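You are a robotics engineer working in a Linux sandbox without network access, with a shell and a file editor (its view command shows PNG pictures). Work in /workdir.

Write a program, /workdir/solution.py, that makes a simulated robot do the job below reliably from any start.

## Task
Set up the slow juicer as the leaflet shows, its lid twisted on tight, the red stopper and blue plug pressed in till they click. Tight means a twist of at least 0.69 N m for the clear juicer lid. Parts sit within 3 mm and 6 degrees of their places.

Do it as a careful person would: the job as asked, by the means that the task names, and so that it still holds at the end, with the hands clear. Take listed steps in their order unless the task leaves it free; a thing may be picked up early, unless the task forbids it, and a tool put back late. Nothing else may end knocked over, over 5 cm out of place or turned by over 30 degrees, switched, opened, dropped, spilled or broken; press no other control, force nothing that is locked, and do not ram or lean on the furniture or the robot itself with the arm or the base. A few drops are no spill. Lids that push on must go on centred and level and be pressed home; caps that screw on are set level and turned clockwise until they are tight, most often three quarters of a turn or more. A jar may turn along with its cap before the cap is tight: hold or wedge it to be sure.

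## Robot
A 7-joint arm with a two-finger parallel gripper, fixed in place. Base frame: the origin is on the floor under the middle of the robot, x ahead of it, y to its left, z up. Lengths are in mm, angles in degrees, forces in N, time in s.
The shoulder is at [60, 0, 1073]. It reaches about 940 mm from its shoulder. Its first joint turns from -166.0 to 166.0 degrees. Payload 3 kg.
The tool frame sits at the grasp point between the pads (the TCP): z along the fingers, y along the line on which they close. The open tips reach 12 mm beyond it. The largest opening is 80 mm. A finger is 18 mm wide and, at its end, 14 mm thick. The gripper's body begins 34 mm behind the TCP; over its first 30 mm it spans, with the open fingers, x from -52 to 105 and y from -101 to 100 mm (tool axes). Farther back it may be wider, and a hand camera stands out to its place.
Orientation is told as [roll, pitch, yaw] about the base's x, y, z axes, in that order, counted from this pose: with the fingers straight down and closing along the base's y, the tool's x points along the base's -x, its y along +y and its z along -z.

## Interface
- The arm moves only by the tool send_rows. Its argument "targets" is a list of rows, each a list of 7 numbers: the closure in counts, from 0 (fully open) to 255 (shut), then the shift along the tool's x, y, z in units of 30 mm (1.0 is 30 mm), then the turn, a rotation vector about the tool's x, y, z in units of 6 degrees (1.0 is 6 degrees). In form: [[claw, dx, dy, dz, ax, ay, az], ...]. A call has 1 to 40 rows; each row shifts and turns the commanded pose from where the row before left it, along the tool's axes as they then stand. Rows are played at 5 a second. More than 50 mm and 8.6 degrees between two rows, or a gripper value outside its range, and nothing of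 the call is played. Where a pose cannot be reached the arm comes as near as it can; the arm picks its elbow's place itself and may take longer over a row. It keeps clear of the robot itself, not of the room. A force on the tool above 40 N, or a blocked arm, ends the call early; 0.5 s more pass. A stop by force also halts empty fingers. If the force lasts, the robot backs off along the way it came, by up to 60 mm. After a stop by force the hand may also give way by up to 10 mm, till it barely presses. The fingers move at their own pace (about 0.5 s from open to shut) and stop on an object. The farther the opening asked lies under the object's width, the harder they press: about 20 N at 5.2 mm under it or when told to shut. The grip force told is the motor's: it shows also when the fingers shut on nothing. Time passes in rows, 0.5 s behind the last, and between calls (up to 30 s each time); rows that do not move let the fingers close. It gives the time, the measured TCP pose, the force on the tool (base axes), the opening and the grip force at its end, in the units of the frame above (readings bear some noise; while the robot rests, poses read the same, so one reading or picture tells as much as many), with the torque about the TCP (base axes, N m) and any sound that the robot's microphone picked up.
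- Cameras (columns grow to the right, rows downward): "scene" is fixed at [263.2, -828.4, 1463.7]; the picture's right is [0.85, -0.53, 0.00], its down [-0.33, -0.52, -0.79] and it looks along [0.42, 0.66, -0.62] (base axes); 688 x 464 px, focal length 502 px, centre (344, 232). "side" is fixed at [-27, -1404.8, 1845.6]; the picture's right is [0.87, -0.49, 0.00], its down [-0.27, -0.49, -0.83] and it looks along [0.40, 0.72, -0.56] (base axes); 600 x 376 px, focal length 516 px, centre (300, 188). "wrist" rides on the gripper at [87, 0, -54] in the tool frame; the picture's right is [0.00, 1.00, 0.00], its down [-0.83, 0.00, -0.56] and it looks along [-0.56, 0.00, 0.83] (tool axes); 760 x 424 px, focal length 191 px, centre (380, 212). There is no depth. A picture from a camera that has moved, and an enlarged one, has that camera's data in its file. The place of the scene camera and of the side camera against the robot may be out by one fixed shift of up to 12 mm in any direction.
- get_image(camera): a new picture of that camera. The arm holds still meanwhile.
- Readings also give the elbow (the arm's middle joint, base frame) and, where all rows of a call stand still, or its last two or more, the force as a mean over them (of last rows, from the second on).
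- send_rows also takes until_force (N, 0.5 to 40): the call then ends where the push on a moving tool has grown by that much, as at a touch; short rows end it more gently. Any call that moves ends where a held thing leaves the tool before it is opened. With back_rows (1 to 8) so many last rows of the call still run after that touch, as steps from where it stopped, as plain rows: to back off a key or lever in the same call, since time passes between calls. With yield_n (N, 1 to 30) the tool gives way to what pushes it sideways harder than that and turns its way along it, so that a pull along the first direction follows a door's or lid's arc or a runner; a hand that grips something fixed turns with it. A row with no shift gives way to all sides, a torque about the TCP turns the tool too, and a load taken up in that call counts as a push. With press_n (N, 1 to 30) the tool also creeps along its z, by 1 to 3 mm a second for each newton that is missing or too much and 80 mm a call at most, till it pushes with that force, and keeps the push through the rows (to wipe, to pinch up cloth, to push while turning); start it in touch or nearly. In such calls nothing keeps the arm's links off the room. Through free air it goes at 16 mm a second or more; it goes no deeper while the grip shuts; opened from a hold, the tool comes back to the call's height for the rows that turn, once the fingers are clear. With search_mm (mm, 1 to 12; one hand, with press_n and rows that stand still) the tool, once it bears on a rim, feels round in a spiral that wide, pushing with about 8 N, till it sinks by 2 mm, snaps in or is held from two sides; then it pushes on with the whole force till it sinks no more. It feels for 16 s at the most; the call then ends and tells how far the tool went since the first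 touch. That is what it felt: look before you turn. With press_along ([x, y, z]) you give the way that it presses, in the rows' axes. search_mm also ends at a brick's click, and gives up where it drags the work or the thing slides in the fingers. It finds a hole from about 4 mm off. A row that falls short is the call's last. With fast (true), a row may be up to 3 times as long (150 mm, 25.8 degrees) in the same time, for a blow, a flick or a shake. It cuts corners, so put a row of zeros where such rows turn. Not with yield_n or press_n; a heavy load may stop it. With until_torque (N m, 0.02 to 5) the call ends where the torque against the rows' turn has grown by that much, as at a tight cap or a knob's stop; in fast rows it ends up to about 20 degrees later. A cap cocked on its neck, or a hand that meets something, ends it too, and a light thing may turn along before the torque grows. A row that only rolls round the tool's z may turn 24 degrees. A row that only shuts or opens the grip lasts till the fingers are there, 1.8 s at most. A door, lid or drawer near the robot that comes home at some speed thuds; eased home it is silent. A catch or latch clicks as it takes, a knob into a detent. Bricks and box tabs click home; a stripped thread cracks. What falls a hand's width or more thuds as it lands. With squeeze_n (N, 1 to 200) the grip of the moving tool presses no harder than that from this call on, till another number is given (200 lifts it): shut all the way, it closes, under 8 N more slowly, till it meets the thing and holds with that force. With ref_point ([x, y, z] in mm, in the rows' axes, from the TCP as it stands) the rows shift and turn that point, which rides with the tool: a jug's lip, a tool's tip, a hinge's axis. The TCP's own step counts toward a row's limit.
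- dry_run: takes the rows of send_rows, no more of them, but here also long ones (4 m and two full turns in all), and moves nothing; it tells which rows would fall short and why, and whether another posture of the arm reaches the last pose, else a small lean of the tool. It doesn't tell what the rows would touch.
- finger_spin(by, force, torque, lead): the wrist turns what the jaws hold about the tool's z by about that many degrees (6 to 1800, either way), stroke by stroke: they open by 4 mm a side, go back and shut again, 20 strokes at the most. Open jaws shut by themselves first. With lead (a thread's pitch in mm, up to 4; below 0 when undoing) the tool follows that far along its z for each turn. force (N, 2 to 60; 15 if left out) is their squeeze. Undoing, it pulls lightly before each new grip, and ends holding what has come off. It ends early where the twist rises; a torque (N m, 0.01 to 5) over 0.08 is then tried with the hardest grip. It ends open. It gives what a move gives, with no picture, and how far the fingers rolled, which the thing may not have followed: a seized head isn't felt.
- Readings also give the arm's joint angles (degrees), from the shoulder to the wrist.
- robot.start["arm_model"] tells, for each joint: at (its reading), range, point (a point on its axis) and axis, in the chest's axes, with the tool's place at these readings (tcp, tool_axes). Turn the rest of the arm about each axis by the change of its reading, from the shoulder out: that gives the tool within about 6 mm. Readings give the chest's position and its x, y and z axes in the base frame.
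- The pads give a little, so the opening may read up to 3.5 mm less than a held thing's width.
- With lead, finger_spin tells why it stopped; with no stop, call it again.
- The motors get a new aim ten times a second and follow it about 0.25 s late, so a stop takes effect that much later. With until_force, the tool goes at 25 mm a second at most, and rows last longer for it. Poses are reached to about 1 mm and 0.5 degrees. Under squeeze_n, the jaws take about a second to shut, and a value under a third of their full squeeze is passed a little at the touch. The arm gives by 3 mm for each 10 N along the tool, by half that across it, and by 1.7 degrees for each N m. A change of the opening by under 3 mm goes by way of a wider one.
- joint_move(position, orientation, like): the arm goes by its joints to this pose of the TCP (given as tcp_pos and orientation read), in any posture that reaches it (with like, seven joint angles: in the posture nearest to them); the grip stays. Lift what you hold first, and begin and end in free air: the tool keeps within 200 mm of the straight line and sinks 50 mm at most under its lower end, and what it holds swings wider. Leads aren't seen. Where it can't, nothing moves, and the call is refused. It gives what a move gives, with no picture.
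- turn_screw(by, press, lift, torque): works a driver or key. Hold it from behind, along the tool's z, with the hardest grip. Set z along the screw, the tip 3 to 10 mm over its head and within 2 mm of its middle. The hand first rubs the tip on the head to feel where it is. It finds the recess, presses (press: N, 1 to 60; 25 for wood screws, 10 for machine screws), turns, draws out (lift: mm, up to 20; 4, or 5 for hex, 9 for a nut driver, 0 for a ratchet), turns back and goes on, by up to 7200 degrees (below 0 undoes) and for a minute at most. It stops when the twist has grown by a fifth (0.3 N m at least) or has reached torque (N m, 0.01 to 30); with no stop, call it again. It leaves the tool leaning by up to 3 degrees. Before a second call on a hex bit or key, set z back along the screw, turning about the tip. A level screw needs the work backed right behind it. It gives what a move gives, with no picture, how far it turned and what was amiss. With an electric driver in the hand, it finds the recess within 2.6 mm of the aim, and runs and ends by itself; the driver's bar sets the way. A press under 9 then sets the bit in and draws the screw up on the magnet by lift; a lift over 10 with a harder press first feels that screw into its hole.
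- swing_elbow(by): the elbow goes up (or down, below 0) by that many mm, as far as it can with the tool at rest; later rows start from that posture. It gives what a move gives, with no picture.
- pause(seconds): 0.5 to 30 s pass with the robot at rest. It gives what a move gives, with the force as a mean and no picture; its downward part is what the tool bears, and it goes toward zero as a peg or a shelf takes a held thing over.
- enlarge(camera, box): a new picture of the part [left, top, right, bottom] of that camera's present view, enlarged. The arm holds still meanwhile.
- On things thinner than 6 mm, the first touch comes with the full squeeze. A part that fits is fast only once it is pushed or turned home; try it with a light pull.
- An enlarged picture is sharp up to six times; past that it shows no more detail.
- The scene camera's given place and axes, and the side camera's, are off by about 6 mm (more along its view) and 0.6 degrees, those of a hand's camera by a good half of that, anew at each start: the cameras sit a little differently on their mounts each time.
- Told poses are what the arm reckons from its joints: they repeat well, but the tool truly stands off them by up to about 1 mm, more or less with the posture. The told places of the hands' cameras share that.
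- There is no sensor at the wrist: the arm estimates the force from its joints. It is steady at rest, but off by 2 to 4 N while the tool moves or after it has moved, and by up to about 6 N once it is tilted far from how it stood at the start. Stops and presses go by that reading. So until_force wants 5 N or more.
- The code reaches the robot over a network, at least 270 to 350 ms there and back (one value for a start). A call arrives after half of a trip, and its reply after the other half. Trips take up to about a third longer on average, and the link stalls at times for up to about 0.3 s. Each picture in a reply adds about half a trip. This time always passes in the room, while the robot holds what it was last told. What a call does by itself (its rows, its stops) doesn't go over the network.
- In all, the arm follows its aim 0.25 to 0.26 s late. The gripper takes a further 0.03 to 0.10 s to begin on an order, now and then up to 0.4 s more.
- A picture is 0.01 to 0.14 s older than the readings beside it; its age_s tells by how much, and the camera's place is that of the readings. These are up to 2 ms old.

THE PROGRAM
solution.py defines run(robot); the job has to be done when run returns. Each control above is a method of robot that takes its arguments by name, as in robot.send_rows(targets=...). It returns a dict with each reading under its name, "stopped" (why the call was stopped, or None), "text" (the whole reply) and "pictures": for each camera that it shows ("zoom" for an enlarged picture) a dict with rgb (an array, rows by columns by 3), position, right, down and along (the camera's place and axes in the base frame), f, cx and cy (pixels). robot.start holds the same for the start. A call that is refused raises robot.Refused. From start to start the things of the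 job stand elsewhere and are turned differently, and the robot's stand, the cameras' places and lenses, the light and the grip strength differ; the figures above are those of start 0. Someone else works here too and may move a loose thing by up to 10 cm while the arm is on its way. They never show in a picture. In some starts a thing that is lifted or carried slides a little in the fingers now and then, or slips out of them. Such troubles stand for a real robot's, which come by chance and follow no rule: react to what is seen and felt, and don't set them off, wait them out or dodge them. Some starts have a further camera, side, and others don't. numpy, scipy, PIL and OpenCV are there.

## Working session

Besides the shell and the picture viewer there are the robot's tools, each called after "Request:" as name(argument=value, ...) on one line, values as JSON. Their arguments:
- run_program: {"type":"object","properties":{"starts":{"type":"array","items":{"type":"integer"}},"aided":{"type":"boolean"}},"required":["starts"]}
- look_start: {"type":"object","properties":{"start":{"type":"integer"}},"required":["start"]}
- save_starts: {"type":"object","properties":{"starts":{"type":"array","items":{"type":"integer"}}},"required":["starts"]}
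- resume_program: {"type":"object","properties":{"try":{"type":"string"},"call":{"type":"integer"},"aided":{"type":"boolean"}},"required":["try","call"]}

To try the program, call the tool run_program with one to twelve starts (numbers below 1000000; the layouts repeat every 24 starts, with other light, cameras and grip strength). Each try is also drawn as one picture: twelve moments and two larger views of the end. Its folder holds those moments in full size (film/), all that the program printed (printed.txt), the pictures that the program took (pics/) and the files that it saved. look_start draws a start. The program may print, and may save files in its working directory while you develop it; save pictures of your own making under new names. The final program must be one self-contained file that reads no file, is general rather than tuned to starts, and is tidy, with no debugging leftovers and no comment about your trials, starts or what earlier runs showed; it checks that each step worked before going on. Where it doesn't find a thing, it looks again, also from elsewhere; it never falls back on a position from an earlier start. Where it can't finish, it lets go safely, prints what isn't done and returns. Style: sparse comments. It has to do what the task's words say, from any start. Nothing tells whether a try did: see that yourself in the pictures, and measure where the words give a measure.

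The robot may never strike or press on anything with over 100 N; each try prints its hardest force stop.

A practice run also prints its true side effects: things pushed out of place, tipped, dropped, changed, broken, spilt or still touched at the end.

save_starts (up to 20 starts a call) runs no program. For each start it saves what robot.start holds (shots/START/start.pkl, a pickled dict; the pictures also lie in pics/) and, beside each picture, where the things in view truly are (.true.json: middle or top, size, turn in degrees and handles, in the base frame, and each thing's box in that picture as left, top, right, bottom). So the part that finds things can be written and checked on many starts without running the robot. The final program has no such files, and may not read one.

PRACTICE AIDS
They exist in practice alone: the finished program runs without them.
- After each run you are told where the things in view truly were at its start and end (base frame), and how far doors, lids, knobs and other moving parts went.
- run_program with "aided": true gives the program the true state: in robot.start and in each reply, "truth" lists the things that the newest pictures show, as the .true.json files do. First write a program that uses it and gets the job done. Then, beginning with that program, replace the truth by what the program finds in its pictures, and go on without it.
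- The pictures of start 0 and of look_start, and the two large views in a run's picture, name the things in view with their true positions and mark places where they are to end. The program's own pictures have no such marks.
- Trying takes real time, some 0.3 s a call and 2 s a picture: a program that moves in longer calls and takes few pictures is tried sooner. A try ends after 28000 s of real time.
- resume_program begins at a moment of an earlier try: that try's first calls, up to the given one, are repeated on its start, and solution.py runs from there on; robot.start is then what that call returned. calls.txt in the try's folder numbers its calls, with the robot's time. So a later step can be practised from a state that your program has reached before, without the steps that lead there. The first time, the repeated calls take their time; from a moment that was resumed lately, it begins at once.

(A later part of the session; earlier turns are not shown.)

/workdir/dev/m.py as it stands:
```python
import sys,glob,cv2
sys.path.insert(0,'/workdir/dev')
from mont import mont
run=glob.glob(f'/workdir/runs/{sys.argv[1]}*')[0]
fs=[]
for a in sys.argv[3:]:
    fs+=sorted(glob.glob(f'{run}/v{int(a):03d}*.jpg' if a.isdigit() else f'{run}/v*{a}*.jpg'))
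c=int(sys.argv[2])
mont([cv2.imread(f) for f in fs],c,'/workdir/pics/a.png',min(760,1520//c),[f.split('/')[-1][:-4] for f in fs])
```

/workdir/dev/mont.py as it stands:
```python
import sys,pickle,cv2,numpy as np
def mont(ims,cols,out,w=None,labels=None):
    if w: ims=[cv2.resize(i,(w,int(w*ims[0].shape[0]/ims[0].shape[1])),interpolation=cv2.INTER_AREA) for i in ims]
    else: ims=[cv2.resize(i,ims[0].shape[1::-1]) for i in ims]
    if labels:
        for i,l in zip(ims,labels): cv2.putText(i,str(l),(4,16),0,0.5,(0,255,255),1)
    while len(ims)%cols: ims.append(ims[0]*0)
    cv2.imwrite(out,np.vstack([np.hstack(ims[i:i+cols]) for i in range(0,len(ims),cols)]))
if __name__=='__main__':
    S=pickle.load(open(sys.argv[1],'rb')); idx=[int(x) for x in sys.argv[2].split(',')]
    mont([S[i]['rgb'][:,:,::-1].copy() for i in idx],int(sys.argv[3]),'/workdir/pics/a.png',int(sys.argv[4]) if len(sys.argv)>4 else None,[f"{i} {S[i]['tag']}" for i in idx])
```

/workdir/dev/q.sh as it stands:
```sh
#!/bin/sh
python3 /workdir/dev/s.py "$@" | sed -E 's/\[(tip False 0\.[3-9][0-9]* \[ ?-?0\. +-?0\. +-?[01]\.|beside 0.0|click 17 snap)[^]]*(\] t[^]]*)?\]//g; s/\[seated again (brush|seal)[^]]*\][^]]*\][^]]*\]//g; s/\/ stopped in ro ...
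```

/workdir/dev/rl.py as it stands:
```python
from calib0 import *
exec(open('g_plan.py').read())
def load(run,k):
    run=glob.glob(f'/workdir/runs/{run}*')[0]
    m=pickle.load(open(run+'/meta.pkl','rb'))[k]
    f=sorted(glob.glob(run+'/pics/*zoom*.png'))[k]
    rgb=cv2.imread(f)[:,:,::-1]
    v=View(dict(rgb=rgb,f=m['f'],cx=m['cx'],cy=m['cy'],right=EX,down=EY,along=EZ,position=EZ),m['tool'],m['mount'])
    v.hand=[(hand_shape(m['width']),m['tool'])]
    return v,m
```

Request:
run_program(starts=[72,73,74,75,76,77,78,79,80,81,82,107])

```text
start 72: the program ran to its end; ended at 686 s after 308 calls; force stops 0; side effects: none; picture: runs/041_start72/film.png
truly, at the start (base frame, mm): clear juice beaker middle [593.0, 52.0, 791.0], turned -90.0 degrees; black pulp beaker middle [660.0, -509.0, 786.0], turned 139.0 degrees; green froth sieve middle [555.0, -488.0, 776.0], turned 4.0 degrees; clear juicing drum middle [818.0, 229.0, 790.0], turned 156.0 degrees; yellow shaft seal middle [634.0, -36.0, 768.0], turned 158.0 degrees; white wiper frame middle [609.0, 342.0, 794.0], turned -111.0 degrees; gold strainer basket middle [572.0, 180.0, 800.0], turned 136.0 degrees; brown auger middle [589.0, -216.0, 805.0], turned -163.0 degrees; red hopper middle [777.0, -459.0, 783.0], turned -60.0 degrees; black pusher middle [598.0, -371.0, 801.0], turned 12.0 degrees; orange cleaning brush middle [588.0, -140.0, 818.0], turned -90.0 degrees; clear juicer lid middle [751.0, -285.0, 810.0], turned -4.0 degrees; red spout stopper middle [502.0, 41.0, 762.0], turned 159.0 degrees; blue pulp plug middle [552.0, -101.0, 774.0], turned 124.0 degrees; juicer motor base middle [748.0, -70.0, 820.0], turned -90.0 degrees; beige prep board middle [688.0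, -70.0, 767.0], turned -90.0 degrees
truly, at the end (base frame, mm): clear juice beaker middle [748.0, 31.0, 799.0], turned 0.0 degrees; black pulp beaker middle [749.0, -172.0, 799.0], turned -101.0 degrees; green froth sieve middle [749.0, 32.0, 824.0], turned -156.0 degrees; clear juicing drum middle [748.0, -68.0, 870.0], turned -92.0 degrees; yellow shaft seal middle [748.0, -70.0, 854.0], turned 90.0 degrees; white wiper frame middle [748.0, -69.0, 880.0], turned 90.0 degrees; gold strainer basket middle [748.0, -70.0, 886.0], turned -44.0 degrees; brown auger middle [748.0, -70.0, 903.0], turned -84.0 degrees; red hopper middle [749.0, -69.0, 991.0], turned 61.0 degrees; black pusher middle [748.0, -69.0, 989.0], turned -168.0 degrees; orange cleaning brush middle [694.0, -138.0, 826.0], turned -110.0 degrees; clear juicer lid middle [748.0, -69.0, 936.0], turned 163.0 degrees; red spout stopper middle [751.0, 19.0, 888.0], turned -131.0 degrees; blue pulp plug middle [745.0, -155.0, 888.0], turned -59.0 degrees; juicer motor base middle [748.0, -70.0, 820.0], turned -90.0 degrees; beige prep board middle [688.0, -70.0, 767.0], turned -90.0 degrees
The juicer is set up.

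start 73: the program ran to its end; ended at 849 s after 253 calls; force stops 0; side effects: none; picture: runs/041_start73/film.png
truly, at the start (base frame, mm): clear juice beaker middle [134.0, 365.0, 787.0], turned -120.0 degrees; black pulp beaker middle [523.0, 165.0, 779.0], turned -134.0 degrees; green froth sieve middle [373.0, 302.0, 776.0], turned 166.0 degrees; clear juicing drum middle [91.0, 863.0, 790.0], turned -64.0 degrees; yellow shaft seal middle [112.0, 474.0, 768.0], turned 102.0 degrees; white wiper frame middle [-144.0, 752.0, 794.0], turned 39.0 degrees; gold strainer basket middle [-4.0, 644.0, 800.0], turned -45.0 degrees; brown auger middle [257.0, 284.0, 805.0], turned 153.0 degrees; red hopper middle [555.0, 299.0, 783.0], turned 172.0 degrees; black pusher middle [395.0, 205.0, 801.0], turned -152.0 degrees; orange cleaning brush middle [197.0, 423.0, 818.0], turned -45.0 degrees; clear juicer lid middle [443.0, 445.0, 810.0], turned -45.0 degrees; red spout stopper middle [383.0, 595.0, 774.0], turned 120.0 degrees; blue pulp plug middle [311.0, 673.0, 774.0], turned -47.0 degrees; juicer motor base middle [260.0, 585.0, 820.0], turned -45.0 degrees; beige prep board middle [218.0, 543.0, 767.0], turned -45.0 degrees
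truly, at the end (base frame, mm): clear juice beaker middle [189.0, 657.0, 799.0], turned -52.0 degrees; black pulp beaker middle [332.0, 514.0, 799.0], turned 176.0 degrees; green froth sieve middle [188.0, 658.0, 824.0], turned -93.0 degrees; clear juicing drum middle [259.0, 587.0, 870.0], turned -45.0 degrees; yellow shaft seal middle [199.0, 529.0, 771.0], turned -175.0 degrees; white wiper frame middle [-144.0, 752.0, 794.0], turned 39.0 degrees; gold strainer basket middle [-4.0, 644.0, 800.0], turned -45.0 degrees; brown auger middle [257.0, 284.0, 805.0], turned 153.0 degrees; red hopper middle [555.0, 299.0, 783.0], turned 172.0 degrees; black pusher middle [395.0, 205.0, 801.0], turned -152.0 degrees; orange cleaning brush middle [197.0, 423.0, 818.0], turned -45.0 degrees; clear juicer lid middle [443.0, 445.0, 810.0], turned -45.0 degrees; red spout stopper middle [198.0, 649.0, 888.0], turned 70.0 degrees; blue pulp plug middle [320.0, 525.0, 889.0], turned -35.0 degrees; juicer motor base middle [260.0, 586.0, 820.0], turned -45.0 degrees; beige prep board middle [218.0, 543.0, 767.0], turned -45.0 degrees
Stopped, as the hand cannot get at the seal. Not done: seal, wiper, strainer, auger, lid, hopper, pusher, brush.

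start 74: the program ran to its end; ended at 718 s after 316 calls; force stops 0; side effects: none; picture: runs/041_start74/film.png
truly, at the start (base frame, mm): clear juice beaker middle [419.0, 279.0, 791.0], turned -19.0 degrees; black pulp beaker middle [786.0, -119.0, 779.0], turned -30.0 degrees; green froth sieve middle [691.0, -76.0, 776.0], turned -7.0 degrees; clear juicing drum middle [472.0, 644.0, 786.0], turned 159.0 degrees; yellow shaft seal middle [174.0, 404.0, 763.0], turned 71.0 degrees; white wiper frame middle [223.0, 572.0, 794.0], turned -75.0 degrees; gold strainer basket middle [334.0, 421.0, 800.0], turned -24.0 degrees; brown auger middle [614.0, -12.0, 805.0], turned -139.0 degrees; red hopper middle [847.0, 91.0, 783.0], turned -45.0 degrees; black pusher middle [895.0, 0.0, 789.0], turned 48.0 degrees; orange cleaning brush middle [515.0, 175.0, 818.0], turned -45.0 degrees; clear juicer lid middle [756.0, 179.0, 810.0], turned -145.0 degrees; red spout stopper middle [753.0, 32.0, 774.0], turned -149.0 degrees; blue pulp plug middle [666.0, 445.0, 762.0], turned 149.0 degrees; beige prep board middle [536.0, 296.0, 767.0], turned -45.0 degrees; juicer motor base middle [578.0, 338.0, 820.0], turned -45.0 degrees
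truly, at the end (base frame, mm): clear juice beaker middle [507.0, 410.0, 799.0], turned 91.0 degrees; black pulp beaker middle [650.0, 267.0, 799.0], turned 0.0 degrees; green froth sieve middle [508.0, 409.0, 824.0], turned -176.0 degrees; clear juicing drum middle [577.0, 339.0, 870.0], turned -47.0 degrees; yellow shaft seal middle [579.0, 338.0, 854.0], turned -25.0 degrees; white wiper frame middle [579.0, 338.0, 880.0], turned -46.0 degrees; gold strainer basket middle [579.0, 338.0, 886.0], turned 164.0 degrees; brown auger middle [579.0, 338.0, 903.0], turned -99.0 degrees; red hopper middle [579.0, 338.0, 991.0], turned -136.0 degrees; black pusher middle [579.0, 338.0, 989.0], turned 179.0 degrees; orange cleaning brush middle [588.0, 251.0, 826.0], turned -55.0 degrees; clear juicer lid middle [578.0, 338.0, 936.0], turned 73.0 degrees; red spout stopper middle [518.0, 403.0, 888.0], turned -81.0 degrees; blue pulp plug middle [636.0, 275.0, 888.0], turned -85.0 degrees; juicer motor base middle [578.0, 338.0, 820.0], turned -45.0 degrees; beige prep board middle [536.0, 296.0, 767.0], turned -45.0 degrees
The juicer is set up.

start 75: the program ran to its end; ended at 842 s after 322 calls; force stops 0; side effects: none; picture: runs/041_start75/film.png
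truly, at the start (base frame, mm): clear juice beaker middle [418.0, 491.0, 791.0], turned -45.0 degrees; black pulp beaker middle [677.0, 146.0, 791.0], turned 120.0 degrees; green froth sieve middle [703.0, 283.0, 776.0], turned -170.0 degrees; clear juicing drum middle [469.0, 751.0, 790.0], turned 31.0 degrees; yellow shaft seal middle [361.0, 428.0, 763.0], turned 97.0 degrees; white wiper frame middle [215.0, 747.0, 790.0], turned 176.0 degrees; gold strainer basket middle [317.0, 524.0, 800.0], turned -126.0 degrees; brown auger middle [603.0, 313.0, 805.0], turned -45.0 degrees; red hopper middle [915.0, 229.0, 783.0], turned 124.0 degrees; black pusher middle [500.0, 308.0, 801.0], turned 33.0 degrees; orange cleaning brush middle [550.0, 352.0, 818.0], turned -45.0 degrees; clear juicer lid middle [796.0, 375.0, 810.0], turned -45.0 degrees; red spout stopper middle [595.0, 397.0, 774.0], turned -40.0 degrees; blue pulp plug middle [421.0, 390.0, 774.0], turned -161.0 degrees
truly, at the end (base frame, mm): clear juice beaker middle [542.0, 586.0, 799.0], turned 125.0 degrees; black pulp beaker middle [686.0, 443.0, 799.0], turned 149.0 degrees; green froth sieve middle [543.0, 587.0, 824.0], turned 140.0 degrees; clear juicing drum middle [613.0, 516.0, 870.0], turned -47.0 degrees; yellow shaft seal middle [613.0, 515.0, 854.0], turned -150.0 degrees; white wiper frame middle [613.0, 515.0, 880.0], turned 133.0 degrees; gold strainer basket middle [613.0, 515.0, 886.0], turned 72.0 degrees; brown auger middle [614.0, 515.0, 903.0], turned 73.0 degrees; red hopper middle [613.0, 514.0, 991.0], turned 127.0 degrees; black pusher middle [613.0, 514.0, 989.0], turned -106.0 degrees; orange cleaning brush middle [624.0, 428.0, 826.0], turned -95.0 degrees;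 clear juicer lid middle [613.0, 515.0, 936.0], turned -77.0 degrees; red spout stopper middle [554.0, 580.0, 888.0], turned 17.0 degrees; blue pulp plug middle [671.0, 452.0, 889.0], turned -75.0 degrees; juicer motor base middle [614.0, 515.0, 820.0], turned -45.0 degrees; beige prep board middle [571.0, 472.0, 767.0], turned -45.0 degrees
The juicer is set up.

start 76: the program ran to its end; ended at 675 s after 317 calls; force stops 0; side effects: none; picture: runs/041_start76/film.png
truly, at the start (base frame, mm): clear juice beaker middle [211.0, 356.0, 786.0], turned 54.0 degrees; black pulp beaker middle [779.0, -69.0, 779.0], turned -151.0 degrees; green froth sieve middle [535.0, 70.0, 776.0], turned 100.0 degrees; clear juicing drum middle [316.0, 689.0, 790.0], turned -98.0 degrees; yellow shaft seal middle [396.0, 354.0, 768.0], turned -21.0 degrees; white wiper frame middle [131.0, 538.0, 794.0], turned 114.0 degrees; gold strainer basket middle [296.0, 452.0, 800.0], turned 48.0 degrees; brown auger middle [543.0, 191.0, 805.0], turned 30.0 degrees; red hopper middle [851.0, 96.0, 783.0], turned 105.0 degrees; black pusher middle [704.0, 55.0, 801.0], turned -166.0 degrees; orange cleaning brush middle [479.0, 211.0, 818.0], turned -45.0 degrees; clear juicer lid middle [725.0, 233.0, 810.0], turned -45.0 degrees; red spout stopper middle [293.0, 349.0, 774.0], turned 76.0 degrees; blue pulp plug middle [472.0, 125.0, 774.0], turned 90.0 degrees; beige prep board middle [501.0, 331.0, 767.0], turned -45.0 degrees; juicer motor base middle [543.0, 373.0, 820.0], turned -45.0 degrees
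truly, at the end (base frame, mm): clear juice beaker middle [472.0, 445.0, 799.0], turned 54.0 degrees; black pulp beaker middle [615.0, 302.0, 799.0], turned -151.0 degrees; green froth sieve middle [472.0, 445.0, 824.0], turned 60.0 degrees; clear juicing drum middle [542.0, 374.0, 870.0], turned -47.0 degrees; yellow shaft seal middle [543.0, 373.0, 854.0], turned 172.0 degrees; white wiper frame middle [544.0, 374.0, 880.0], turned -46.0 degrees; gold strainer basket middle [544.0, 374.0, 886.0], turned -131.0 degrees; brown auger middle [543.0, 373.0, 903.0], turned -99.0 degrees; red hopper middle [543.0, 374.0, 991.0], turned 46.0 degrees; black pusher middle [543.0, 374.0, 989.0], turned 145.0 degrees; orange cleaning brush middle [553.0, 287.0, 826.0], turned -95.0 degrees; clear juicer lid middle [543.0, 374.0, 936.0], turned -128.0 degrees; red spout stopper middle [483.0, 438.0, 888.0], turned -106.0 degrees; blue pulp plug middle [601.0, 311.0, 888.0], turned 167.0 degrees; juicer motor base middle [543.0, 373.0, 820.0], turned -45.0 degrees; beige prep board middle [501.0, 331.0, 767.0], turned -45.0 degrees
The juicer is set up.

start 77: the program ran to its end; ended at 840 s after 363 calls; force stops 0; side effects: none; picture: runs/041_start77/film.png
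truly, at the start (base frame, mm): clear juice beaker middle [418.0, 421.0, 791.0], turned -45.0 degrees; black pulp beaker middle [867.0, 54.0, 779.0], turned 83.0 degrees; green froth sieve middle [667.0, 179.0, 776.0], turned -45.0 degrees; clear juicing drum middle [511.0, 736.0, 787.0], turned 15.0 degrees; yellow shaft seal middle [594.0, 257.0, 768.0], turned 30.0 degrees; white wiper frame middle [211.0, 602.0, 794.0], turned -63.0 degrees; gold strainer basket middle [327.0, 472.0, 800.0], turned -54.0 degrees; brown auger middle [629.0, 105.0, 805.0], turned 171.0 degrees; red hopper middle [895.0, 211.0, 783.0], turned -114.0 degrees; black pusher middle [767.0, 115.0, 801.0], turned -95.0 degrees; orange cleaning brush middle [550.0, 281.0, 818.0], turned -45.0 degrees; clear juicer lid middle [796.0, 304.0, 810.0], turned -45.0 degrees; red spout stopper middle [436.0, 536.0, 774.0], turned -158.0 degrees; blue pulp plug middle [718.0, 240.0, 774.0], turned -112.0 degrees; juicer motor base middle [614.0, 444.0, 820.0], turned -45.0 degrees; beige prep board middle [571.0, 402.0, 767.0], turned -45.0 degrees
truly, at the end (base frame, mm): clear juice beaker middle [542.0, 516.0, 799.0], turned -151.0 degrees; black pulp beaker middle [686.0, 373.0, 799.0], turned -137.0 degrees; green froth sieve middle [544.0, 516.0, 824.0], turned 25.0 degrees; clear juicing drum middle [613.0, 444.0, 870.0], turned -45.0 degrees; yellow shaft seal middle [614.0, 444.0, 854.0], turned 130.0 degrees; white wiper frame middle [614.0, 443.0, 880.0], turned 136.0 degrees; gold strainer basket middle [614.0, 443.0, 886.0], turned 127.0 degrees; brown auger middle [614.0, 444.0, 903.0], turned -157.0 degrees; red hopper middle [614.0, 443.0, 991.0], turned -143.0 degrees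; black pusher middle [614.0, 443.0, 989.0], turned 105.0 degrees; orange cleaning brush middle [624.0, 357.0, 826.0], turned -95.0 degrees; clear juicer lid middle [614.0, 443.0, 936.0], turned -45.0 degrees; red spout stopper middle [552.0, 506.0, 888.0], turned 122.0 degrees; blue pulp plug middle [675.0, 383.0, 888.0], turned -33.0 degrees; juicer motor base middle [614.0, 444.0, 820.0], turned -45.0 degrees; beige prep board middle [571.0, 402.0, 767.0], turned -45.0 degrees
The juicer is set up.

start 78: the program ran to its end; ended at 803 s after 324 calls; force stops 0; side effects: none; picture: runs/041_start78/film.png
truly, at the start (base frame, mm): clear juice beaker middle [286.0, 610.0, 791.0], turned 106.0 degrees; black pulp beaker middle [694.0, -30.0, 791.0], turned 48.0 degrees; green froth sieve middle [917.0, 22.0, 764.0], turned 132.0 degrees; clear juicing drum middle [450.0, 674.0, 790.0], turned 41.0 degrees; yellow shaft seal middle [648.0, 98.0, 768.0], turned -111.0 degrees; white wiper frame middle [204.0, 491.0, 794.0], turned -134.0 degrees; gold strainer basket middle [350.0, 432.0, 800.0], turned -45.0 degrees; brown auger middle [583.0, 161.0, 805.0], turned 153.0 degrees; red hopper middle [882.0, 126.0, 783.0], turned -45.0 degrees; black pusher middle [800.0, 8.0, 801.0], turned 118.0 degrees; orange cleaning brush middle [550.0, 211.0, 818.0], turned -45.0 degrees; clear juicer lid middle [740.0, 177.0, 810.0], turned -47.0 degrees; red spout stopper middle [402.0, 277.0, 774.0], turned 35.0 degrees; blue pulp plug middle [619.0, 232.0, 774.0], turned -155.0 degrees
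truly, at the end (base frame, mm): clear juice beaker middle [543.0, 446.0, 799.0], turned -164.0 degrees; black pulp beaker middle [685.0, 302.0, 799.0], turned 80.0 degrees; green froth sieve middle [542.0, 446.0, 824.0], turned 101.0 degrees; clear juicing drum middle [613.0, 374.0, 870.0], turned -47.0 degrees; yellow shaft seal middle [614.0, 373.0, 854.0], turned 38.0 degrees; white wiper frame middle [615.0, 373.0, 880.0], turned 133.0 degrees; gold strainer basket middle [614.0, 373.0, 886.0], turned 144.0 degrees; brown auger middle [614.0, 373.0, 903.0], turned -107.0 degrees; red hopper middle [614.0, 374.0, 991.0], turned 14.0 degrees; black pusher middle [614.0, 374.0, 989.0], turned 58.0 degrees; orange cleaning brush middle [624.0, 287.0, 826.0], turned -55.0 degrees; clear juicer lid middle [613.0, 374.0, 936.0], turned 172.0 degrees; red spout stopper middle [554.0, 438.0, 888.0], turned 132.0 degrees; blue pulp plug middle [672.0, 311.0, 888.0], turned -89.0 degrees; juicer motor base middle [614.0, 373.0, 820.0], turned -45.0 degrees; beige prep board middle [571.0, 331.0, 767.0], turned -45.0 degrees
The juicer is set up.

start 79: the program ran to its end; ended at 795 s after 342 calls; force stops 0; side effects: none; picture: runs/041_start79/film.png
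truly, at the start (base frame, mm): clear juice beaker middle [619.0, 479.0, 786.0], turned -33.0 degrees; black pulp beaker middle [901.0, -72.0, 779.0], turned -4.0 degrees; green froth sieve middle [571.0, 22.0, 776.0], turned 45.0 degrees; clear juicing drum middle [388.0, 583.0, 790.0], turned -149.0 degrees; yellow shaft seal middle [430.0, 181.0, 768.0], turned -103.0 degrees; white wiper frame middle [186.0, 486.0, 792.0], turned 95.0 degrees; gold strainer basket middle [310.0, 350.0, 800.0], turned 159.0 degrees; brown auger middle [721.0, -57.0, 805.0], turned 22.0 degrees; red hopper middle [813.0, -8.0, 783.0], turned 138.0 degrees; black pusher middle [928.0, 82.0, 801.0], turned 49.0 degrees; orange cleaning brush middle [550.0, 140.0, 818.0], turned -45.0 degrees; clear juicer lid middle [796.0, 163.0, 810.0], turned -45.0 degrees; red spout stopper middle [706.0, 124.0, 774.0], turned 162.0 degrees; blue pulp plug middle [681.0, 388.0, 774.0], turned -17.0 degrees; juicer motor base middle [614.0, 303.0, 820.0], turned -45.0 degrees; beige prep board middle [571.0, 260.0, 767.0], turned -45.0 degrees
truly, at the end (base frame, mm): clear juice beaker middle [543.0, 375.0, 799.0], turned -132.0 degrees; black pulp beaker middle [686.0, 231.0, 799.0], turned 166.0 degrees; green froth sieve middle [543.0, 375.0, 824.0], turned 55.0 degrees; clear juicing drum middle [613.0, 303.0, 870.0], turned -45.0 degrees; yellow shaft seal middle [614.0, 302.0, 854.0], turned 58.0 degrees; white wiper frame middle [614.0, 303.0, 880.0], turned 137.0 degrees; gold strainer basket middle [614.0, 302.0, 886.0], turned -70.0 degrees; brown auger middle [614.0, 302.0, 903.0], turned -47.0 degrees; red hopper middle [614.0, 303.0, 991.0], turned 169.0 degrees; black pusher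 middle [614.0, 303.0, 989.0], turned 168.0 degrees; orange cleaning brush middle [624.0, 216.0, 826.0], turned -95.0 degrees; clear juicer lid middle [613.0, 303.0, 936.0], turned -134.0 degrees; red spout stopper middle [551.0, 365.0, 888.0], turned -119.0 degrees; blue pulp plug middle [674.0, 242.0, 888.0], turned -78.0 degrees; juicer motor base middle [614.0, 303.0, 820.0], turned -45.0 degrees; beige prep board middle [571.0, 260.0, 767.0], turned -45.0 degrees
The juicer is set up.

start 80: the program ran to its end; ended at 717 s after 319 calls; force stops 1, the hardest at 40 N; side effects: none; picture: runs/041_start80/film.png
truly, at the start (base frame, mm): clear juice beaker middle [369.0, 310.0, 791.0], turned -172.0 degrees; black pulp beaker middle [590.0, 50.0, 787.0], turned -92.0 degrees; green froth sieve middle [699.0, 5.0, 776.0], turned 66.0 degrees; clear juicing drum middle [486.0, 618.0, 790.0], turned 19.0 degrees; yellow shaft seal middle [436.0, 392.0, 768.0], turned 8.0 degrees; white wiper frame middle [233.0, 479.0, 794.0], turned 125.0 degrees; gold strainer basket middle [350.0, 432.0, 800.0], turned -45.0 degrees; brown auger middle [475.0, 192.0, 805.0], turned 90.0 degrees; red hopper middle [891.0, 17.0, 777.0], turned -61.0 degrees; black pusher middle [557.0, 140.0, 801.0], turned -124.0 degrees; orange cleaning brush middle [550.0, 211.0, 818.0], turned -45.0 degrees; clear juicer lid middle [794.0, 199.0, 810.0], turned 50.0 degrees; red spout stopper middle [531.0, 248.0, 774.0], turned 50.0 degrees; blue pulp plug middle [527.0, 322.0, 774.0], turned 41.0 degrees
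truly, at the end (base frame, mm): clear juice beaker middle [542.0, 445.0, 799.0], turned -132.0 degrees; black pulp beaker middle [686.0, 302.0, 799.0], turned -145.0 degrees; green froth sieve middle [543.0, 445.0, 824.0], turned 115.0 degrees; clear juicing drum middle [613.0, 374.0, 870.0], turned -44.0 degrees; yellow shaft seal middle [614.0, 373.0, 854.0], turned 92.0 degrees; white wiper frame middle [615.0, 374.0, 880.0], turned -43.0 degrees; gold strainer basket middle [615.0, 374.0, 886.0], turned 148.0 degrees; brown auger middle [614.0, 373.0, 903.0], turned 22.0 degrees; red hopper middle [614.0, 374.0, 991.0], turned 72.0 degrees; black pusher middle [614.0, 375.0, 989.0], turned 6.0 degrees; orange cleaning brush middle [624.0, 287.0, 826.0], turned -95.0 degrees; clear juicer lid middle [614.0, 374.0, 936.0], turned -39.0 degrees; red spout stopper middle [551.0, 435.0, 888.0], turned 110.0 degrees; blue pulp plug middle [675.0, 314.0, 889.0], turned 121.0 degrees; juicer motor base middle [614.0, 373.0, 820.0], turned -45.0 degrees; beige prep board middle [571.0, 331.0, 767.0], turned -45.0 degrees
The juicer is set up.

start 81: the program ran to its end; ended at 701 s after 321 calls; force stops 0; side effects: none; picture: runs/041_start81/film.png
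truly, at the start (base frame, mm): clear juice beaker middle [332.0, 449.0, 791.0], turned -63.0 degrees; black pulp beaker middle [805.0, -29.0, 791.0], turned -88.0 degrees; green froth sieve middle [857.0, -124.0, 764.0], turned -155.0 degrees; clear juicing drum middle [492.0, 578.0, 790.0], turned -69.0 degrees; yellow shaft seal middle [502.0, 96.0, 768.0], turned -14.0 degrees; white wiper frame middle [192.0, 474.0, 794.0], turned 158.0 degrees; gold strainer basket middle [317.0, 317.0, 800.0], turned -131.0 degrees; brown auger middle [387.0, 206.0, 805.0], turned 156.0 degrees; red hopper middle [882.0, 55.0, 783.0], turned -45.0 degrees; black pusher middle [957.0, -8.0, 789.0], turned 34.0 degrees; orange cleaning brush middle [550.0, 140.0, 818.0], turned -45.0 degrees; clear juicer lid middle [796.0, 163.0, 810.0], turned -45.0 degrees; red spout stopper middle [415.0, 383.0, 774.0], turned 129.0 degrees; blue pulp plug middle [589.0, -23.0, 762.0], turned -65.0 degrees
truly, at the end (base frame, mm): clear juice beaker middle [543.0, 375.0, 799.0], turned -2.0 degrees; black pulp beaker middle [686.0, 231.0, 799.0], turned -58.0 degrees; green froth sieve middle [543.0, 375.0, 824.0], turned -144.0 degrees; clear juicing drum middle [613.0, 304.0, 870.0], turned -47.0 degrees; yellow shaft seal middle [614.0, 303.0, 854.0], turned -4.0 degrees; white wiper frame middle [615.0, 304.0, 880.0], turned 135.0 degrees; gold strainer basket middle [615.0, 303.0, 886.0], turned 28.0 degrees; brown auger middle [614.0, 303.0, 903.0], turned -45.0 degrees; red hopper middle [614.0, 304.0, 991.0], turned -25.0 degrees; black pusher middle [614.0, 303.0, 989.0], turned 4.0 degrees; orange cleaning brush middle [625.0, 218.0, 827.0], turned -55.0 degrees; clear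 juicer lid middle [614.0, 304.0, 936.0], turned -118.0 degrees; red spout stopper middle [554.0, 368.0, 888.0], turned 47.0 degrees; blue pulp plug middle [672.0, 241.0, 888.0], turned 22.0 degrees; juicer motor base middle [614.0, 303.0, 820.0], turned -45.0 degrees; beige prep board middle [571.0, 260.0, 767.0], turned -45.0 degrees
The juicer is set up.

start 82: the program ran to its end; ended at 679 s after 308 calls; force stops 0; side effects: none; picture: runs/041_start82/film.png
truly, at the start (base frame, mm): clear juice beaker middle [559.0, 554.0, 784.0], turned -32.0 degrees; black pulp beaker middle [584.0, 25.0, 791.0], turned -19.0 degrees; green froth sieve middle [457.0, 137.0, 776.0], turned -115.0 degrees; clear juicing drum middle [407.0, 641.0, 790.0], turned -136.0 degrees; yellow shaft seal middle [510.0, 64.0, 762.0], turned -103.0 degrees; white wiper frame middle [350.0, 285.0, 794.0], turned 111.0 degrees; gold strainer basket middle [252.0, 404.0, 800.0], turned -16.0 degrees; brown auger middle [720.0, -25.0, 805.0], turned 43.0 degrees; red hopper middle [846.0, 25.0, 771.0], turned -132.0 degrees; black pusher middle [653.0, 124.0, 801.0], turned -16.0 degrees; orange cleaning brush middle [479.0, 211.0, 818.0], turned -45.0 degrees; clear juicer lid middle [725.0, 233.0, 810.0], turned -45.0 degrees; red spout stopper middle [346.0, 481.0, 774.0], turned 75.0 degrees; blue pulp plug middle [300.0, 516.0, 774.0], turned 108.0 degrees
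truly, at the end (base frame, mm): clear juice beaker middle [472.0, 446.0, 799.0], turned -142.0 degrees; black pulp beaker middle [615.0, 302.0, 799.0], turned -49.0 degrees; green froth sieve middle [472.0, 446.0, 824.0], turned 25.0 degrees; clear juicing drum middle [542.0, 375.0, 870.0], turned -47.0 degrees; yellow shaft seal middle [543.0, 373.0, 854.0], turned 12.0 degrees; white wiper frame middle [544.0, 374.0, 880.0], turned -44.0 degrees; gold strainer basket middle [544.0, 374.0, 886.0], turned 131.0 degrees; brown auger middle [543.0, 373.0, 903.0], turned -38.0 degrees; red hopper middle [543.0, 374.0, 991.0], turned 148.0 degrees; black pusher middle [543.0, 375.0, 989.0], turned -85.0 degrees; orange cleaning brush middle [553.0, 287.0, 826.0], turned -95.0 degrees; clear juicer lid middle [543.0, 374.0, 936.0], turned -127.0 degrees; red spout stopper middle [483.0, 439.0, 888.0], turned 3.0 degrees; blue pulp plug middle [601.0, 311.0, 889.0], turned -154.0 degrees; juicer motor base middle [543.0, 373.0, 820.0], turned -45.0 degrees; beige prep board middle [501.0, 331.0, 767.0], turned -45.0 degrees
The juicer is set up.

start 107: the program ran to its end; ended at 914 s after 395 calls; force stops 0; side effects: none; picture: runs/041_start107/film.png
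truly, at the start (base frame, mm): clear juice beaker middle [495.0, 41.0, 791.0], turned 142.0 degrees; black pulp beaker middle [557.0, -530.0, 779.0], turned -93.0 degrees; green froth sieve middle [500.0, -292.0, 776.0], turned -74.0 degrees; clear juicing drum middle [816.0, 254.0, 789.0], turned 42.0 degrees; yellow shaft seal middle [461.0, -63.0, 764.0], turned -102.0 degrees; white wiper frame middle [597.0, 318.0, 794.0], turned 32.0 degrees; gold strainer basket middle [604.0, 168.0, 800.0], turned -81.0 degrees; brown auger middle [595.0, -342.0, 805.0], turned 124.0 degrees; red hopper middle [675.0, -483.0, 783.0], turned 85.0 degrees; black pusher middle [771.0, -487.0, 801.0], turned -167.0 degrees; orange cleaning brush middle [538.0, -140.0, 818.0], turned -90.0 degrees; clear juicer lid middle [728.0, -298.0, 810.0], turned -90.0 degrees; red spout stopper middle [606.0, -94.0, 774.0], turned 173.0 degrees; blue pulp plug middle [478.0, -223.0, 774.0], turned -71.0 degrees
truly, at the end (base frame, mm): clear juice beaker middle [698.0, 31.0, 799.0], turned -171.0 degrees; black pulp beaker middle [699.0, -172.0, 799.0], turned -83.0 degrees; green froth sieve middle [699.0, 31.0, 824.0], turned 26.0 degrees; clear juicing drum middle [698.0, -68.0, 870.0], turned -91.0 degrees; yellow shaft seal middle [698.0, -70.0, 854.0], turned 56.0 degrees; white wiper frame middle [699.0, -70.0, 880.0], turned 90.0 degrees; gold strainer basket middle [698.0, -70.0, 886.0], turned -171.0 degrees; brown auger middle [698.0, -70.0, 903.0], turned 156.0 degrees; red hopper middle [699.0, -69.0, 991.0], turned 95.0 degrees; black pusher middle [699.0, -68.0, 989.0], turned -56.0 degrees; orange cleaning brush middle [644.0, -138.0, 826.0], turned -65.0 degrees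; clear juicer lid middle [698.0, -69.0, 936.0], turned 59.0 degrees; red spout stopper middle [700.0, 19.0, 888.0], turned -70.0 degrees; blue pulp plug middle [697.0, -155.0, 888.0], turned -133.0 degrees; juicer motor base middle [698.0, -70.0, 820.0], turned -90.0 degrees; beige prep board middle [638.0, -70.0, 767.0], turned -90.0 degrees
The juicer is set up.
```

```bash
cd /workdir/dev; ./q.sh 041 | cut -c1-900; python3 s.py 041_start73 -v 440 560 | grep -v travel | cut -c1-170
```

```text
041_start107 grip 20.7 *brush [tip False 0.17 [ 0. 0. 24.8] t0.0 y-0.0] juice [TROUBLE the juice beaker is not where it was t 156.6] [locate juice beaker [None, 0.51] [ -73.8 -161.6 0.1] t0.1 y-90.1] juice pulp sieve [down (0, 0) [0.9 0.3 3.3] t0.2 y-0.1] *stopp drum !347.6 stopped in row 12: the held thing left the tool; the commanded pose is now the measured on [TROUBLE the drum is not in the fingers t 347.6] [locate drum [None, 0.44, 0.23] [-240.3 101.1 -0.5] t0.2 y89.6] drum stopp plug *seal seal wiper strai auger [down (0, 0) [-0. 0.8 15.1] t0.1 y-0.0] [wiggle 36 0.39] lid [twist 0 False 113.8] [twist 1 False 44.8] [twist 2 True 7.5] hoppe pushe [seated again pusher [0.8 1. ] [ 0.8 0.5 -0.2] t0.1 y0.0] brush [tip False 0.03 [ 0. 0. 24.8] t0.0 y-0.0] [down (0, 0) [ 0.3 -0.2 2.8] t0.1 y0.0] [beside 0.25] | The juicer is set up.
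041_start72 grip 44.7 juice pulp sieve drum stopp plug seal wiper [TROUBLE the wiper is not where it was t 370.5] [locate wiper [None, 0.65] [-355.8 -162.9 -0. ] t0.0 y154.2] wiper strai auger [down (0, 0) [-0. 0.1 14.1] t0.3 y-0.0] [wiggle 36 -0.39] lid [twist 0 True 105.9] hoppe pushe brush | The juicer is set up.
041_start73 grip 40.5 *plug juice pulp sieve drum !253.7 stopped in row 8: the held thing left the tool; the commanded pose is now the measured one [TROUBLE the drum is not in the fingers t 253.7] [locate drum [None, 0.53, 0.26] [-259.6 16.6 -0.5] t0.1 y-15.1] drum stopp plug seal !439.9 heard: thud [TROUBLE the seal is not in the fingers t 439.9] [locate seal [None, 0.65, 0.0] [ -1.7 -84. 5.7] t16.2 y-1.5] *seal [TROUBLE the seal has shifted t 484.9] *None [TROUBLE the hand cannot get at the seal t 490.9] [locate seal [None, 0.65, 0.0] [ -2.3 -84.2 6.8] t15.3 y-1.1] *seal [TROUBLE the seal has shifted t 562.5] *None [TROUBLE the hand cannot get at the seal t 568.5] [locate seal [None, 0.64, 0.0] [ -3.1 -83.9 6.2] t13.1 y-0.2] *None [TROUBLE the hand cannot get at the seal t 605.9] [locate seal [None, 0.68, 0.0] [ -2.2 -83.6 5.1] t14.6 y-0.7] *None [TROUBLE the hand cannot get at the sea
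041_start74 grip 37.6 juice pulp sieve drum stopp [locate plug [0.01, None, None] [-14.1 138.2 -12. ] t0.1 y0.0] plug [click 17 2.23] [click 24 snap -0.07] seal wiper strai auger [down (0, 0) [ 0.5 -0. 15.1] t0.3 y0.2] [wiggle 36 0.35] lid [twist 0 False 113.3] [twist 1 True 9.2] hoppe pushe brush | The juicer is set up.
041_start75 grip 44.6 juice pulp [TROUBLE the pulp beaker is not where it was t 150.5] [locate pulp beaker [None, 0.64] [ 306.3 -137.6 0. ] t0.1 y0.0] pulp sieve drum *auger stopp plug seal wiper strai auger lid [twist 0 True 93.4] hoppe pushe brush | The juicer is set up.
041_start76 grip 32.7 juice pulp sieve [TROUBLE the sieve is not where it was t 154.3] [locate sieve [None, 0.76] [ 267.7 -146.1 0.1] t0.0 y-0.0] sieve drum stopp plug [click 17 3.14] [click 24 snap -0.06] seal wiper strai auger [down (0, 0) [-1.3 0.4 14.8] t0.3 y-0.1] [wiggle 36 -0.01] lid [twist 0 True 109.0] hoppe pushe brush [tip False 0.49 [ 0. -0. -2.2] t0.0 y0.0] | The juicer is set up.
041_start77 grip 32.7 juice [TROUBLE the juice beaker is not where it was t 83.9] [locate juice beaker [None, 0.49] [ -32.3 -124. 0. ] t0.2 y-90.1] juice pulp sieve drum [TROUBLE the drum is not in the fingers t 232.8] !233.9 stopped in row 1: the held thing left the tool; the commanded pose is now the measured one [locate drum [None, 0.42, 0.25] [-276.2 124.7 -0.4] t9.0 y58.4] drum stopp plug [click 17 2.2] [click 24 snap -0.0] seal wiper strai auger [down (0, 0) [ 0.1 -0.7 15.3] t0.2 y0.1] [wiggle 36 0.43] lid [twist 0 True 99.0] hoppe pushe !668.3 heard: thud [TROUBLE the pusher is not in the fingers t 668.3] [locate pusher [None, 0.2, 0.32, 0.34] [ 0.8 -4.1 178.2] t10.3 y-30.0] [locate pusher [None, None, 0.12, None] [ -5.6 -6.6 183.4] t6.4 y-29.8] [locate pusher [None, 0.13, 0.19, 0.38] [205.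 -77. 19.1] t79.5 y-39.4] [locate pusher [None, 0.15, 0.0, 0.55] [203.3 -75.8 19.7] t82.4 y-
041_start78 grip 35.7 juice [down (0, 0) [0.1 1.1 3.4] t0.1 y0.0] pulp [TROUBLE the pulp beaker is not where it was t 151.3] [locate pulp beaker [None, 0.71] [ 302.9 -165.9 -0.2] t0.3 y0.0] pulp sieve drum stopp *auger plug seal wiper strai auger lid [twist 0 True 105.3] hoppe pushe brush [tip False 0.48 [-0. 0. -2.] t0.0 y-0.0] | The juicer is set up.
041_start79 grip 43.8 juice pulp sieve drum !231.9 heard: thud [TROUBLE the drum is not in the fingers t 231.9] [locate drum [None, 0.56, 0.25] [-246.3 12.4 -0.5] t0.1 y-75.4] drum [TROUBLE the drum is not where it was t 261.9] [locate drum [None, 0.55, 0.26] [-338. 2.3 -0.4] t0.1 y-78.9] drum stopp plug [click 17 3.1] [click 24 snap 0.3] seal wiper strai auger lid [twist 0 False 113.5] [twist 1 True 7.2] hoppe pushe brush | The juicer is set up.
041_start80 grip 26.8 *plug juice pulp sieve drum stopp plug seal !421.3 stopped in row 26: the force on the tool passed its limit at 40 N (the readings are from a wiper strai auger lid [twist 0 True 102.7] hoppe pushe brush | The juicer is set up.
041_start81 grip 24.7 juice pulp sieve drum stopp plug seal wiper strai auger [down (0, 0) [ 0.3 -0.3 15.3] t0.5 y-0.1] [wiggle 36 4.25] lid [twist 0 False 113.8] [twist 1 False 44.9] [twist 2 False 43.7] [twist 3 True 58.7] hoppe pushe brush | The juicer is set up.
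041_start82 grip 37.1 juice pulp sieve drum stopp plug seal wiper strai auger [down (0, 0) [-0.5 0.3 14.7] t0.1 y0.1] [wiggle 36 -0.34] lid [twist 0 True 105.6] hoppe pushe brush | The juicer is set up.
locate seal [None, 0.65, 0.0] d=[ -1.7 -84. 5.7] tilt=16.2 yaw=-1.5
MOVE seal False 28.42 20.0 42 t 451.5
confirm seal [1.4] [1.] d=[-2.1 1.1 -2.4] tilt=9.1 yaw=-0.1
view v037_seal # 56
TROUBLE the seal has shifted t 484.9
MOVE None False inf None 80 t 490.9
TROUBLE the hand cannot get at the seal t 490.9
locate seal [None, 0.65, 0.0] d=[ -2.3 -84.2 6.8] tilt=15.3 yaw=-1.1
MOVE seal False 27.86 20.0 42 t 528.8
```

```bash
cd /workdir/dev; python3 s.py 041_start73 -v 420 442 -r| cut -c1-200; python3 m.py 041_start73 2 36 37; python3 t33.py 041_start73 57 seal
```

```text
. 422.1 p [111.1, 472.7, 912.5] F [0.8, 0.2, -0.3] w 51.6 0.0 |
travel err d=[ 1. -0.6 -0.5] tilt=0.3 yaw=0.3 strain 0.41 elbow [ 3.5 -0.3 0.6] [72.0, 2.9, 11.8, 141.7, -1.4, 35.6, 90.5]
confirm seal [1.4] [1.] d=[ 0.5 0.8 -0. ] tilt=0.2 yaw=0.0
view v035_seal # 51
. 427.3 p [113.0, 474.5, 822.6] F [0.2, -0.2, 1.2] w 51.6 0.1 |
confirm seal [1.4 1.5] [1. 1.] d=[-0.2 0.1 0. ] tilt=0.0 yaw=-0.0
view v036_seal # 52
. 429.0 p [113.2, 474.5, 812.9] F [0.3, 1.4, 1.2] w 51.6 0.1 |
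. 431.2 p [112.0, 473.6, 777.4] F [-0.3, 1.4, 0.3] w 51.6 0.1 |
grasp err d=[ 0.8 -0.2 0.7] tilt=0.1 yaw=0.2
. 433.0 p [111.9, 473.3, 777.7] F [-0.5, 2.2, -0.4] w 32.4 39.9 | 
. 434.4 p [112.3, 473.0, 812.9] F [1.2, 1.9, -1.5] w 32.4 40.3 |
. 439.9 p [218.6, 551.9, 953.0] F [-0.7, 0.6, -0.3] w 0.0 31.1 | heard: thud / stopped in row 22: the held thing left the tool; the commanded pose is now the measured one
travel err d=[-50.2 21.2 -24.7] tilt=0.3 yaw=58.9 strain 0.0 elbow [22.5 -6.9 -1.4] [53.7, 13.5, 20.8, 120.7, -6.1, 46.6, -57.4]
TROUBLE the seal is not in the fingers t 439.9
B [ -3.4 -82.3   3.3] axis [-0.  -0.2  1. ] ['seal', 'wiper']
  viol 0.6 own 3.1 hold 32 lean 41 effort 0.28 [ 0.   1.6  7.   5.2 16.3  5.  16.2 14.3 26.  70.3] [0.3 0.2 0.2 0.2 0.1] [476.9 -74.1  41.7 -24.4] [ 0.4  0.5 -0.8]
  viol 0.6 own 12.8 hold 26 lean 35 effort 0.24 [ 0.   1.   5.   1.9 10.4  3.1 11.4 22.  26.  62. ] [0.2 0.2 0.2 0.2 0. ] [471.5 -71.8  35.3 -28.2] [ 0.3  0.5 -0.8]
  viol 0.6 own 13.3 hold 38 lean 47 effort 0.31 [ 0.   2.5  9.7  3.1 16.7  7.6 22.   6.7 26.  78.5] [0.3 0.3 0.2 0.3 0.1] [483.1 -75.5  48.2 -21.3] [ 0.5  0.6 -0.7]
  viol 1.0 own 0.0 hold 0 lean 12 effort 0.68 [ 2.4 11.  12.7  3.2  2.7 24.5 26.   0.  20.4 28.5] [0.7 0.7 0.6 0.6 0.5] [445.3 -32.9  11.3  69.2] [ 0.   0.2 -1. ]
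  viol 1.0 own 0.4 hold 10 lean 22 effort 0.72 [ 0.7 11.1 15.3  9.4  8.4  2.6 26.   0.  14.3 33.5] [0.7 0.7 0.7 0.7 0.7] [461.4 -79.8   7.9  92. ] [-0.   0.4 -0.9]
  viol 1.0 own 0.6 hold 0 lean 12 effort 0.67 [ 4.2 11.1 12.9  3.9  2.7 26.  26.   0.  22.3 30.4] [0.7 0.7 0.6 0.6 0.5] [444.3 -32.5  11.5  68.9] [ 0.   0.2 -1. ]
inf None 22.045064687728882
```

View /workdir/pics/a.png

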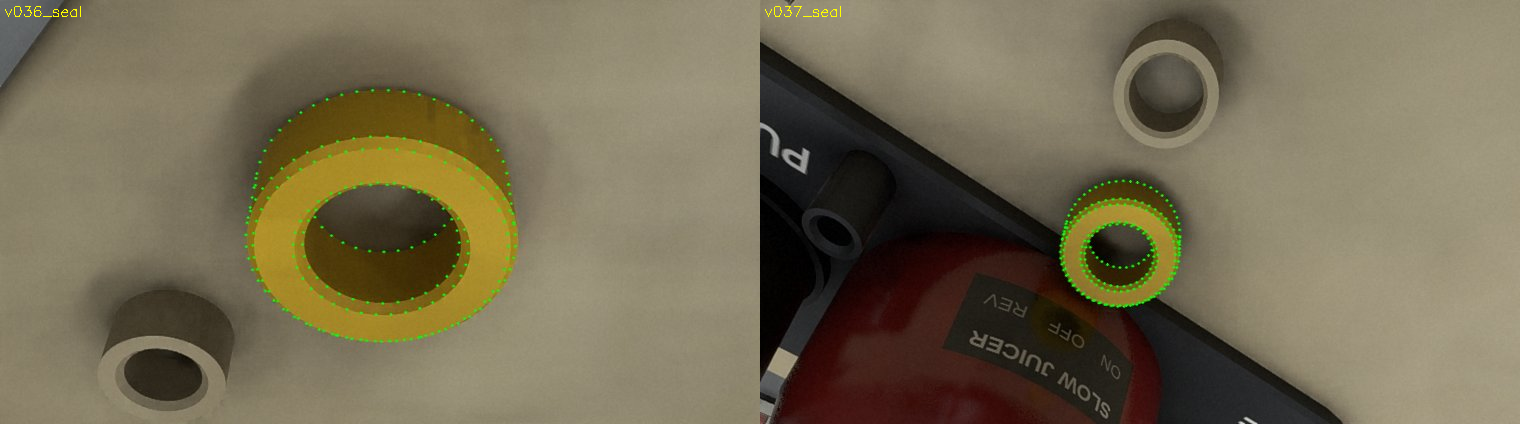

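```bash
cd /workdir/dev; cat t40.py; python3 t40.py 2>&1 | tail -50 | cut -c1-200
```

```text
import glob,re,numpy as np
n=0
for run in sorted(glob.glob('/workdir/runs/0[23]*')):
    L=open(run+'/log.txt').read().split('\n') if glob.glob(run+'/log.txt') else []
    name=None;g=None;last=None
    for i,l in enumerate(L):
        m=re.match(r'MOVE (.*) (True|False)',l)
        if m: name=m.group(1)
        m=re.match(r'    \. (\S+) p \[(.*?)\].* w (\S+) (\S+) \|(.*)',l)
        if m: last=(float(m.group(1)),np.array(eval(m.group(2))),m.group(3),m.group(4),m.group(5))
        if l.startswith('  grasp err'): g=last; n+=1
        if 'is not in the fingers' in l:
            nxt=[x for x in L[i:i+8] if x.startswith('locate')]
            print(run[14:],name,'dt %.1f'%(last[0]-g[0]),'dz %.0f dxy %.0f'%(last[1][2]-g[1][2],np.hypot(*(last[1]-g[1])[:2])),last[4][:32],re.sub(r'.*d=','',nxt[0])[:40] if nxt else '')
print(n)
020_start5 sieve dt 10.9 dz 83 dxy 381  stopped in row 5: the held thin [-107.7   34.7    4.3] tilt=16.3 yaw=-0.
022_start8 seal dt 7.8 dz 188 dxy 447  heard: thud / stopped in row 19 [-195.1  -37.9   -0. ] tilt=0.0 yaw=-0.0
022_start8 seal dt 23.9 dz 151 dxy 340   [-0.8  2.6 88.4] tilt=1.8 yaw=0.0
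022_start9 plug dt 6.4 dz 174 dxy 207  heard: thud / stopped in row 15 [ 163.2 -144.2   -0. ] tilt=0.0 yaw=-0.0
023_start12 juice beaker dt 7.1 dz 134 dxy 115  heard: thud / stopped in row 15 [-132.4 -113.9    0.1] tilt=0.2 yaw=-0.0
023_start12 pusher dt 7.3 dz 301 dxy 401  heard: thud / stopped in row 18 [ 239.1 -115.2   -0. ] tilt=0.1 yaw=-0.0
023_start14 drum dt 2.8 dz 34 dxy 1   [-219.6  128.9   -3. ] tilt=9.1 yaw=-90.
023_start15 pusher dt 7.1 dz 291 dxy 173  heard: thud / stopped in row 15 [ 300.8 -128.     0. ] tilt=0.1 yaw=-90.
023_start8 plug dt 6.3 dz 173 dxy 218  heard: thud / stopped in row 11 [-447.8 -195.6   -6.1] tilt=47.1 yaw=84.
023_start8 strainer dt 5.1 dz 190 dxy 16  stopped in row 7: the held thin [-242.6  -77.2    0. ] tilt=0.1 yaw=0.0
033_start24 strainer dt 6.0 dz 190 dxy 92  heard: thud / stopped in row 13 [-227.3 -163.6   -0.1] tilt=0.1 yaw=-0.0
033_start26 hopper dt 5.0 dz 250 dxy 4  stopped in row 7: the held thin [366.2  12.7   0. ] tilt=0.1 yaw=0.0
033_start26 pusher dt 5.1 dz 306 dxy 17  heard: thud / stopped in row 8: [463.2 -26.8 -12. ] tilt=0.1 yaw=-0.0
033_start26 pusher dt 2.7 dz 35 dxy 1   [459.  -42.6   7.4] tilt=81.6 yaw=-100.0
033_start27 plug dt 6.4 dz 161 dxy 164  heard: thud / stopped in row 12 [ -15.8 -153.3   12.6] tilt=91.4 yaw=-37
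033_start28 lid dt 4.0 dz 34 dxy 0  stopped in row 3: the held thin [  1.8  -6.4 129.4] tilt=3.4 yaw=0.4
033_start30 juice beaker dt 5.9 dz 111 dxy 39  heard: thud / stopped in row 8: [-401.6  -66.3    0. ] tilt=0.2 yaw=-0.0
033_start30 strainer dt 9.0 dz 166 dxy 295  stopped in row 1: the held thin [ 3.7  1.5 99. ] tilt=0.6 yaw=0.1
033_start30 lid dt 4.2 dz 35 dxy 0  stopped in row 3: the held thin [  1.7  -7.  130.4] tilt=3.5 yaw=0.2
033_start33 stopper dt 5.6 dz 162 dxy 72  heard: thud / stopped in row 10 [-180.4  -71.9    0.1] tilt=0.0 yaw=0.0
033_start33 wiper dt 5.7 dz 176 dxy 223  heard: thud / stopped in row 11 [-358.  -150.5    0. ] tilt=0.0 yaw=18.7
038_start33 pusher dt 5.7 dz 306 dxy 121  heard: thud / stopped in row 11 [477.1  30.7   7.5] tilt=81.5 yaw=39.8
038_start37 drum dt 4.8 dz 185 dxy 21  stopped in row 7: the held thin [-291.8  118.2   -0.6] tilt=9.9 yaw=145.
038_start37 strainer dt 2.6 dz 35 dxy 0   [-199.6 -139.6   -0. ] tilt=0.1 yaw=0.0
038_start38 drum dt 5.7 dz 153 dxy 116  heard: thud / stopped in row 11 [-196.3  112.6   -0.2] tilt=0.6 yaw=-80.
038_start38 pusher dt 5.6 dz 303 dxy 8  heard: thud, thud / stopped in  [ 611.7 -185.3   -1.1] tilt=84.2 yaw=79.
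038_start39 pusher dt 2.7 dz 35 dxy 1   [ 381.1 -162.7   -0. ] tilt=0.0 yaw=-90.
038_start43 pusher dt 3.3 dz 35 dxy 1   [ 320.6 -105.5    0. ] tilt=0.1 yaw=-0.0
039_start52 brush dt 3.7 dz 62 dxy 1  stopped in row 6: the held thin [  76.3 -158.     1.3] tilt=9.4 yaw=136.
039_start59 stopper dt 9.7 dz 83 dxy 353  stopped in row 31: the held thi 
039_start59 lid dt 4.0 dz 35 dxy 1  stopped in row 3: the held thin [228.5  27.1   0. ] tilt=0.0 yaw=0.0
919
```

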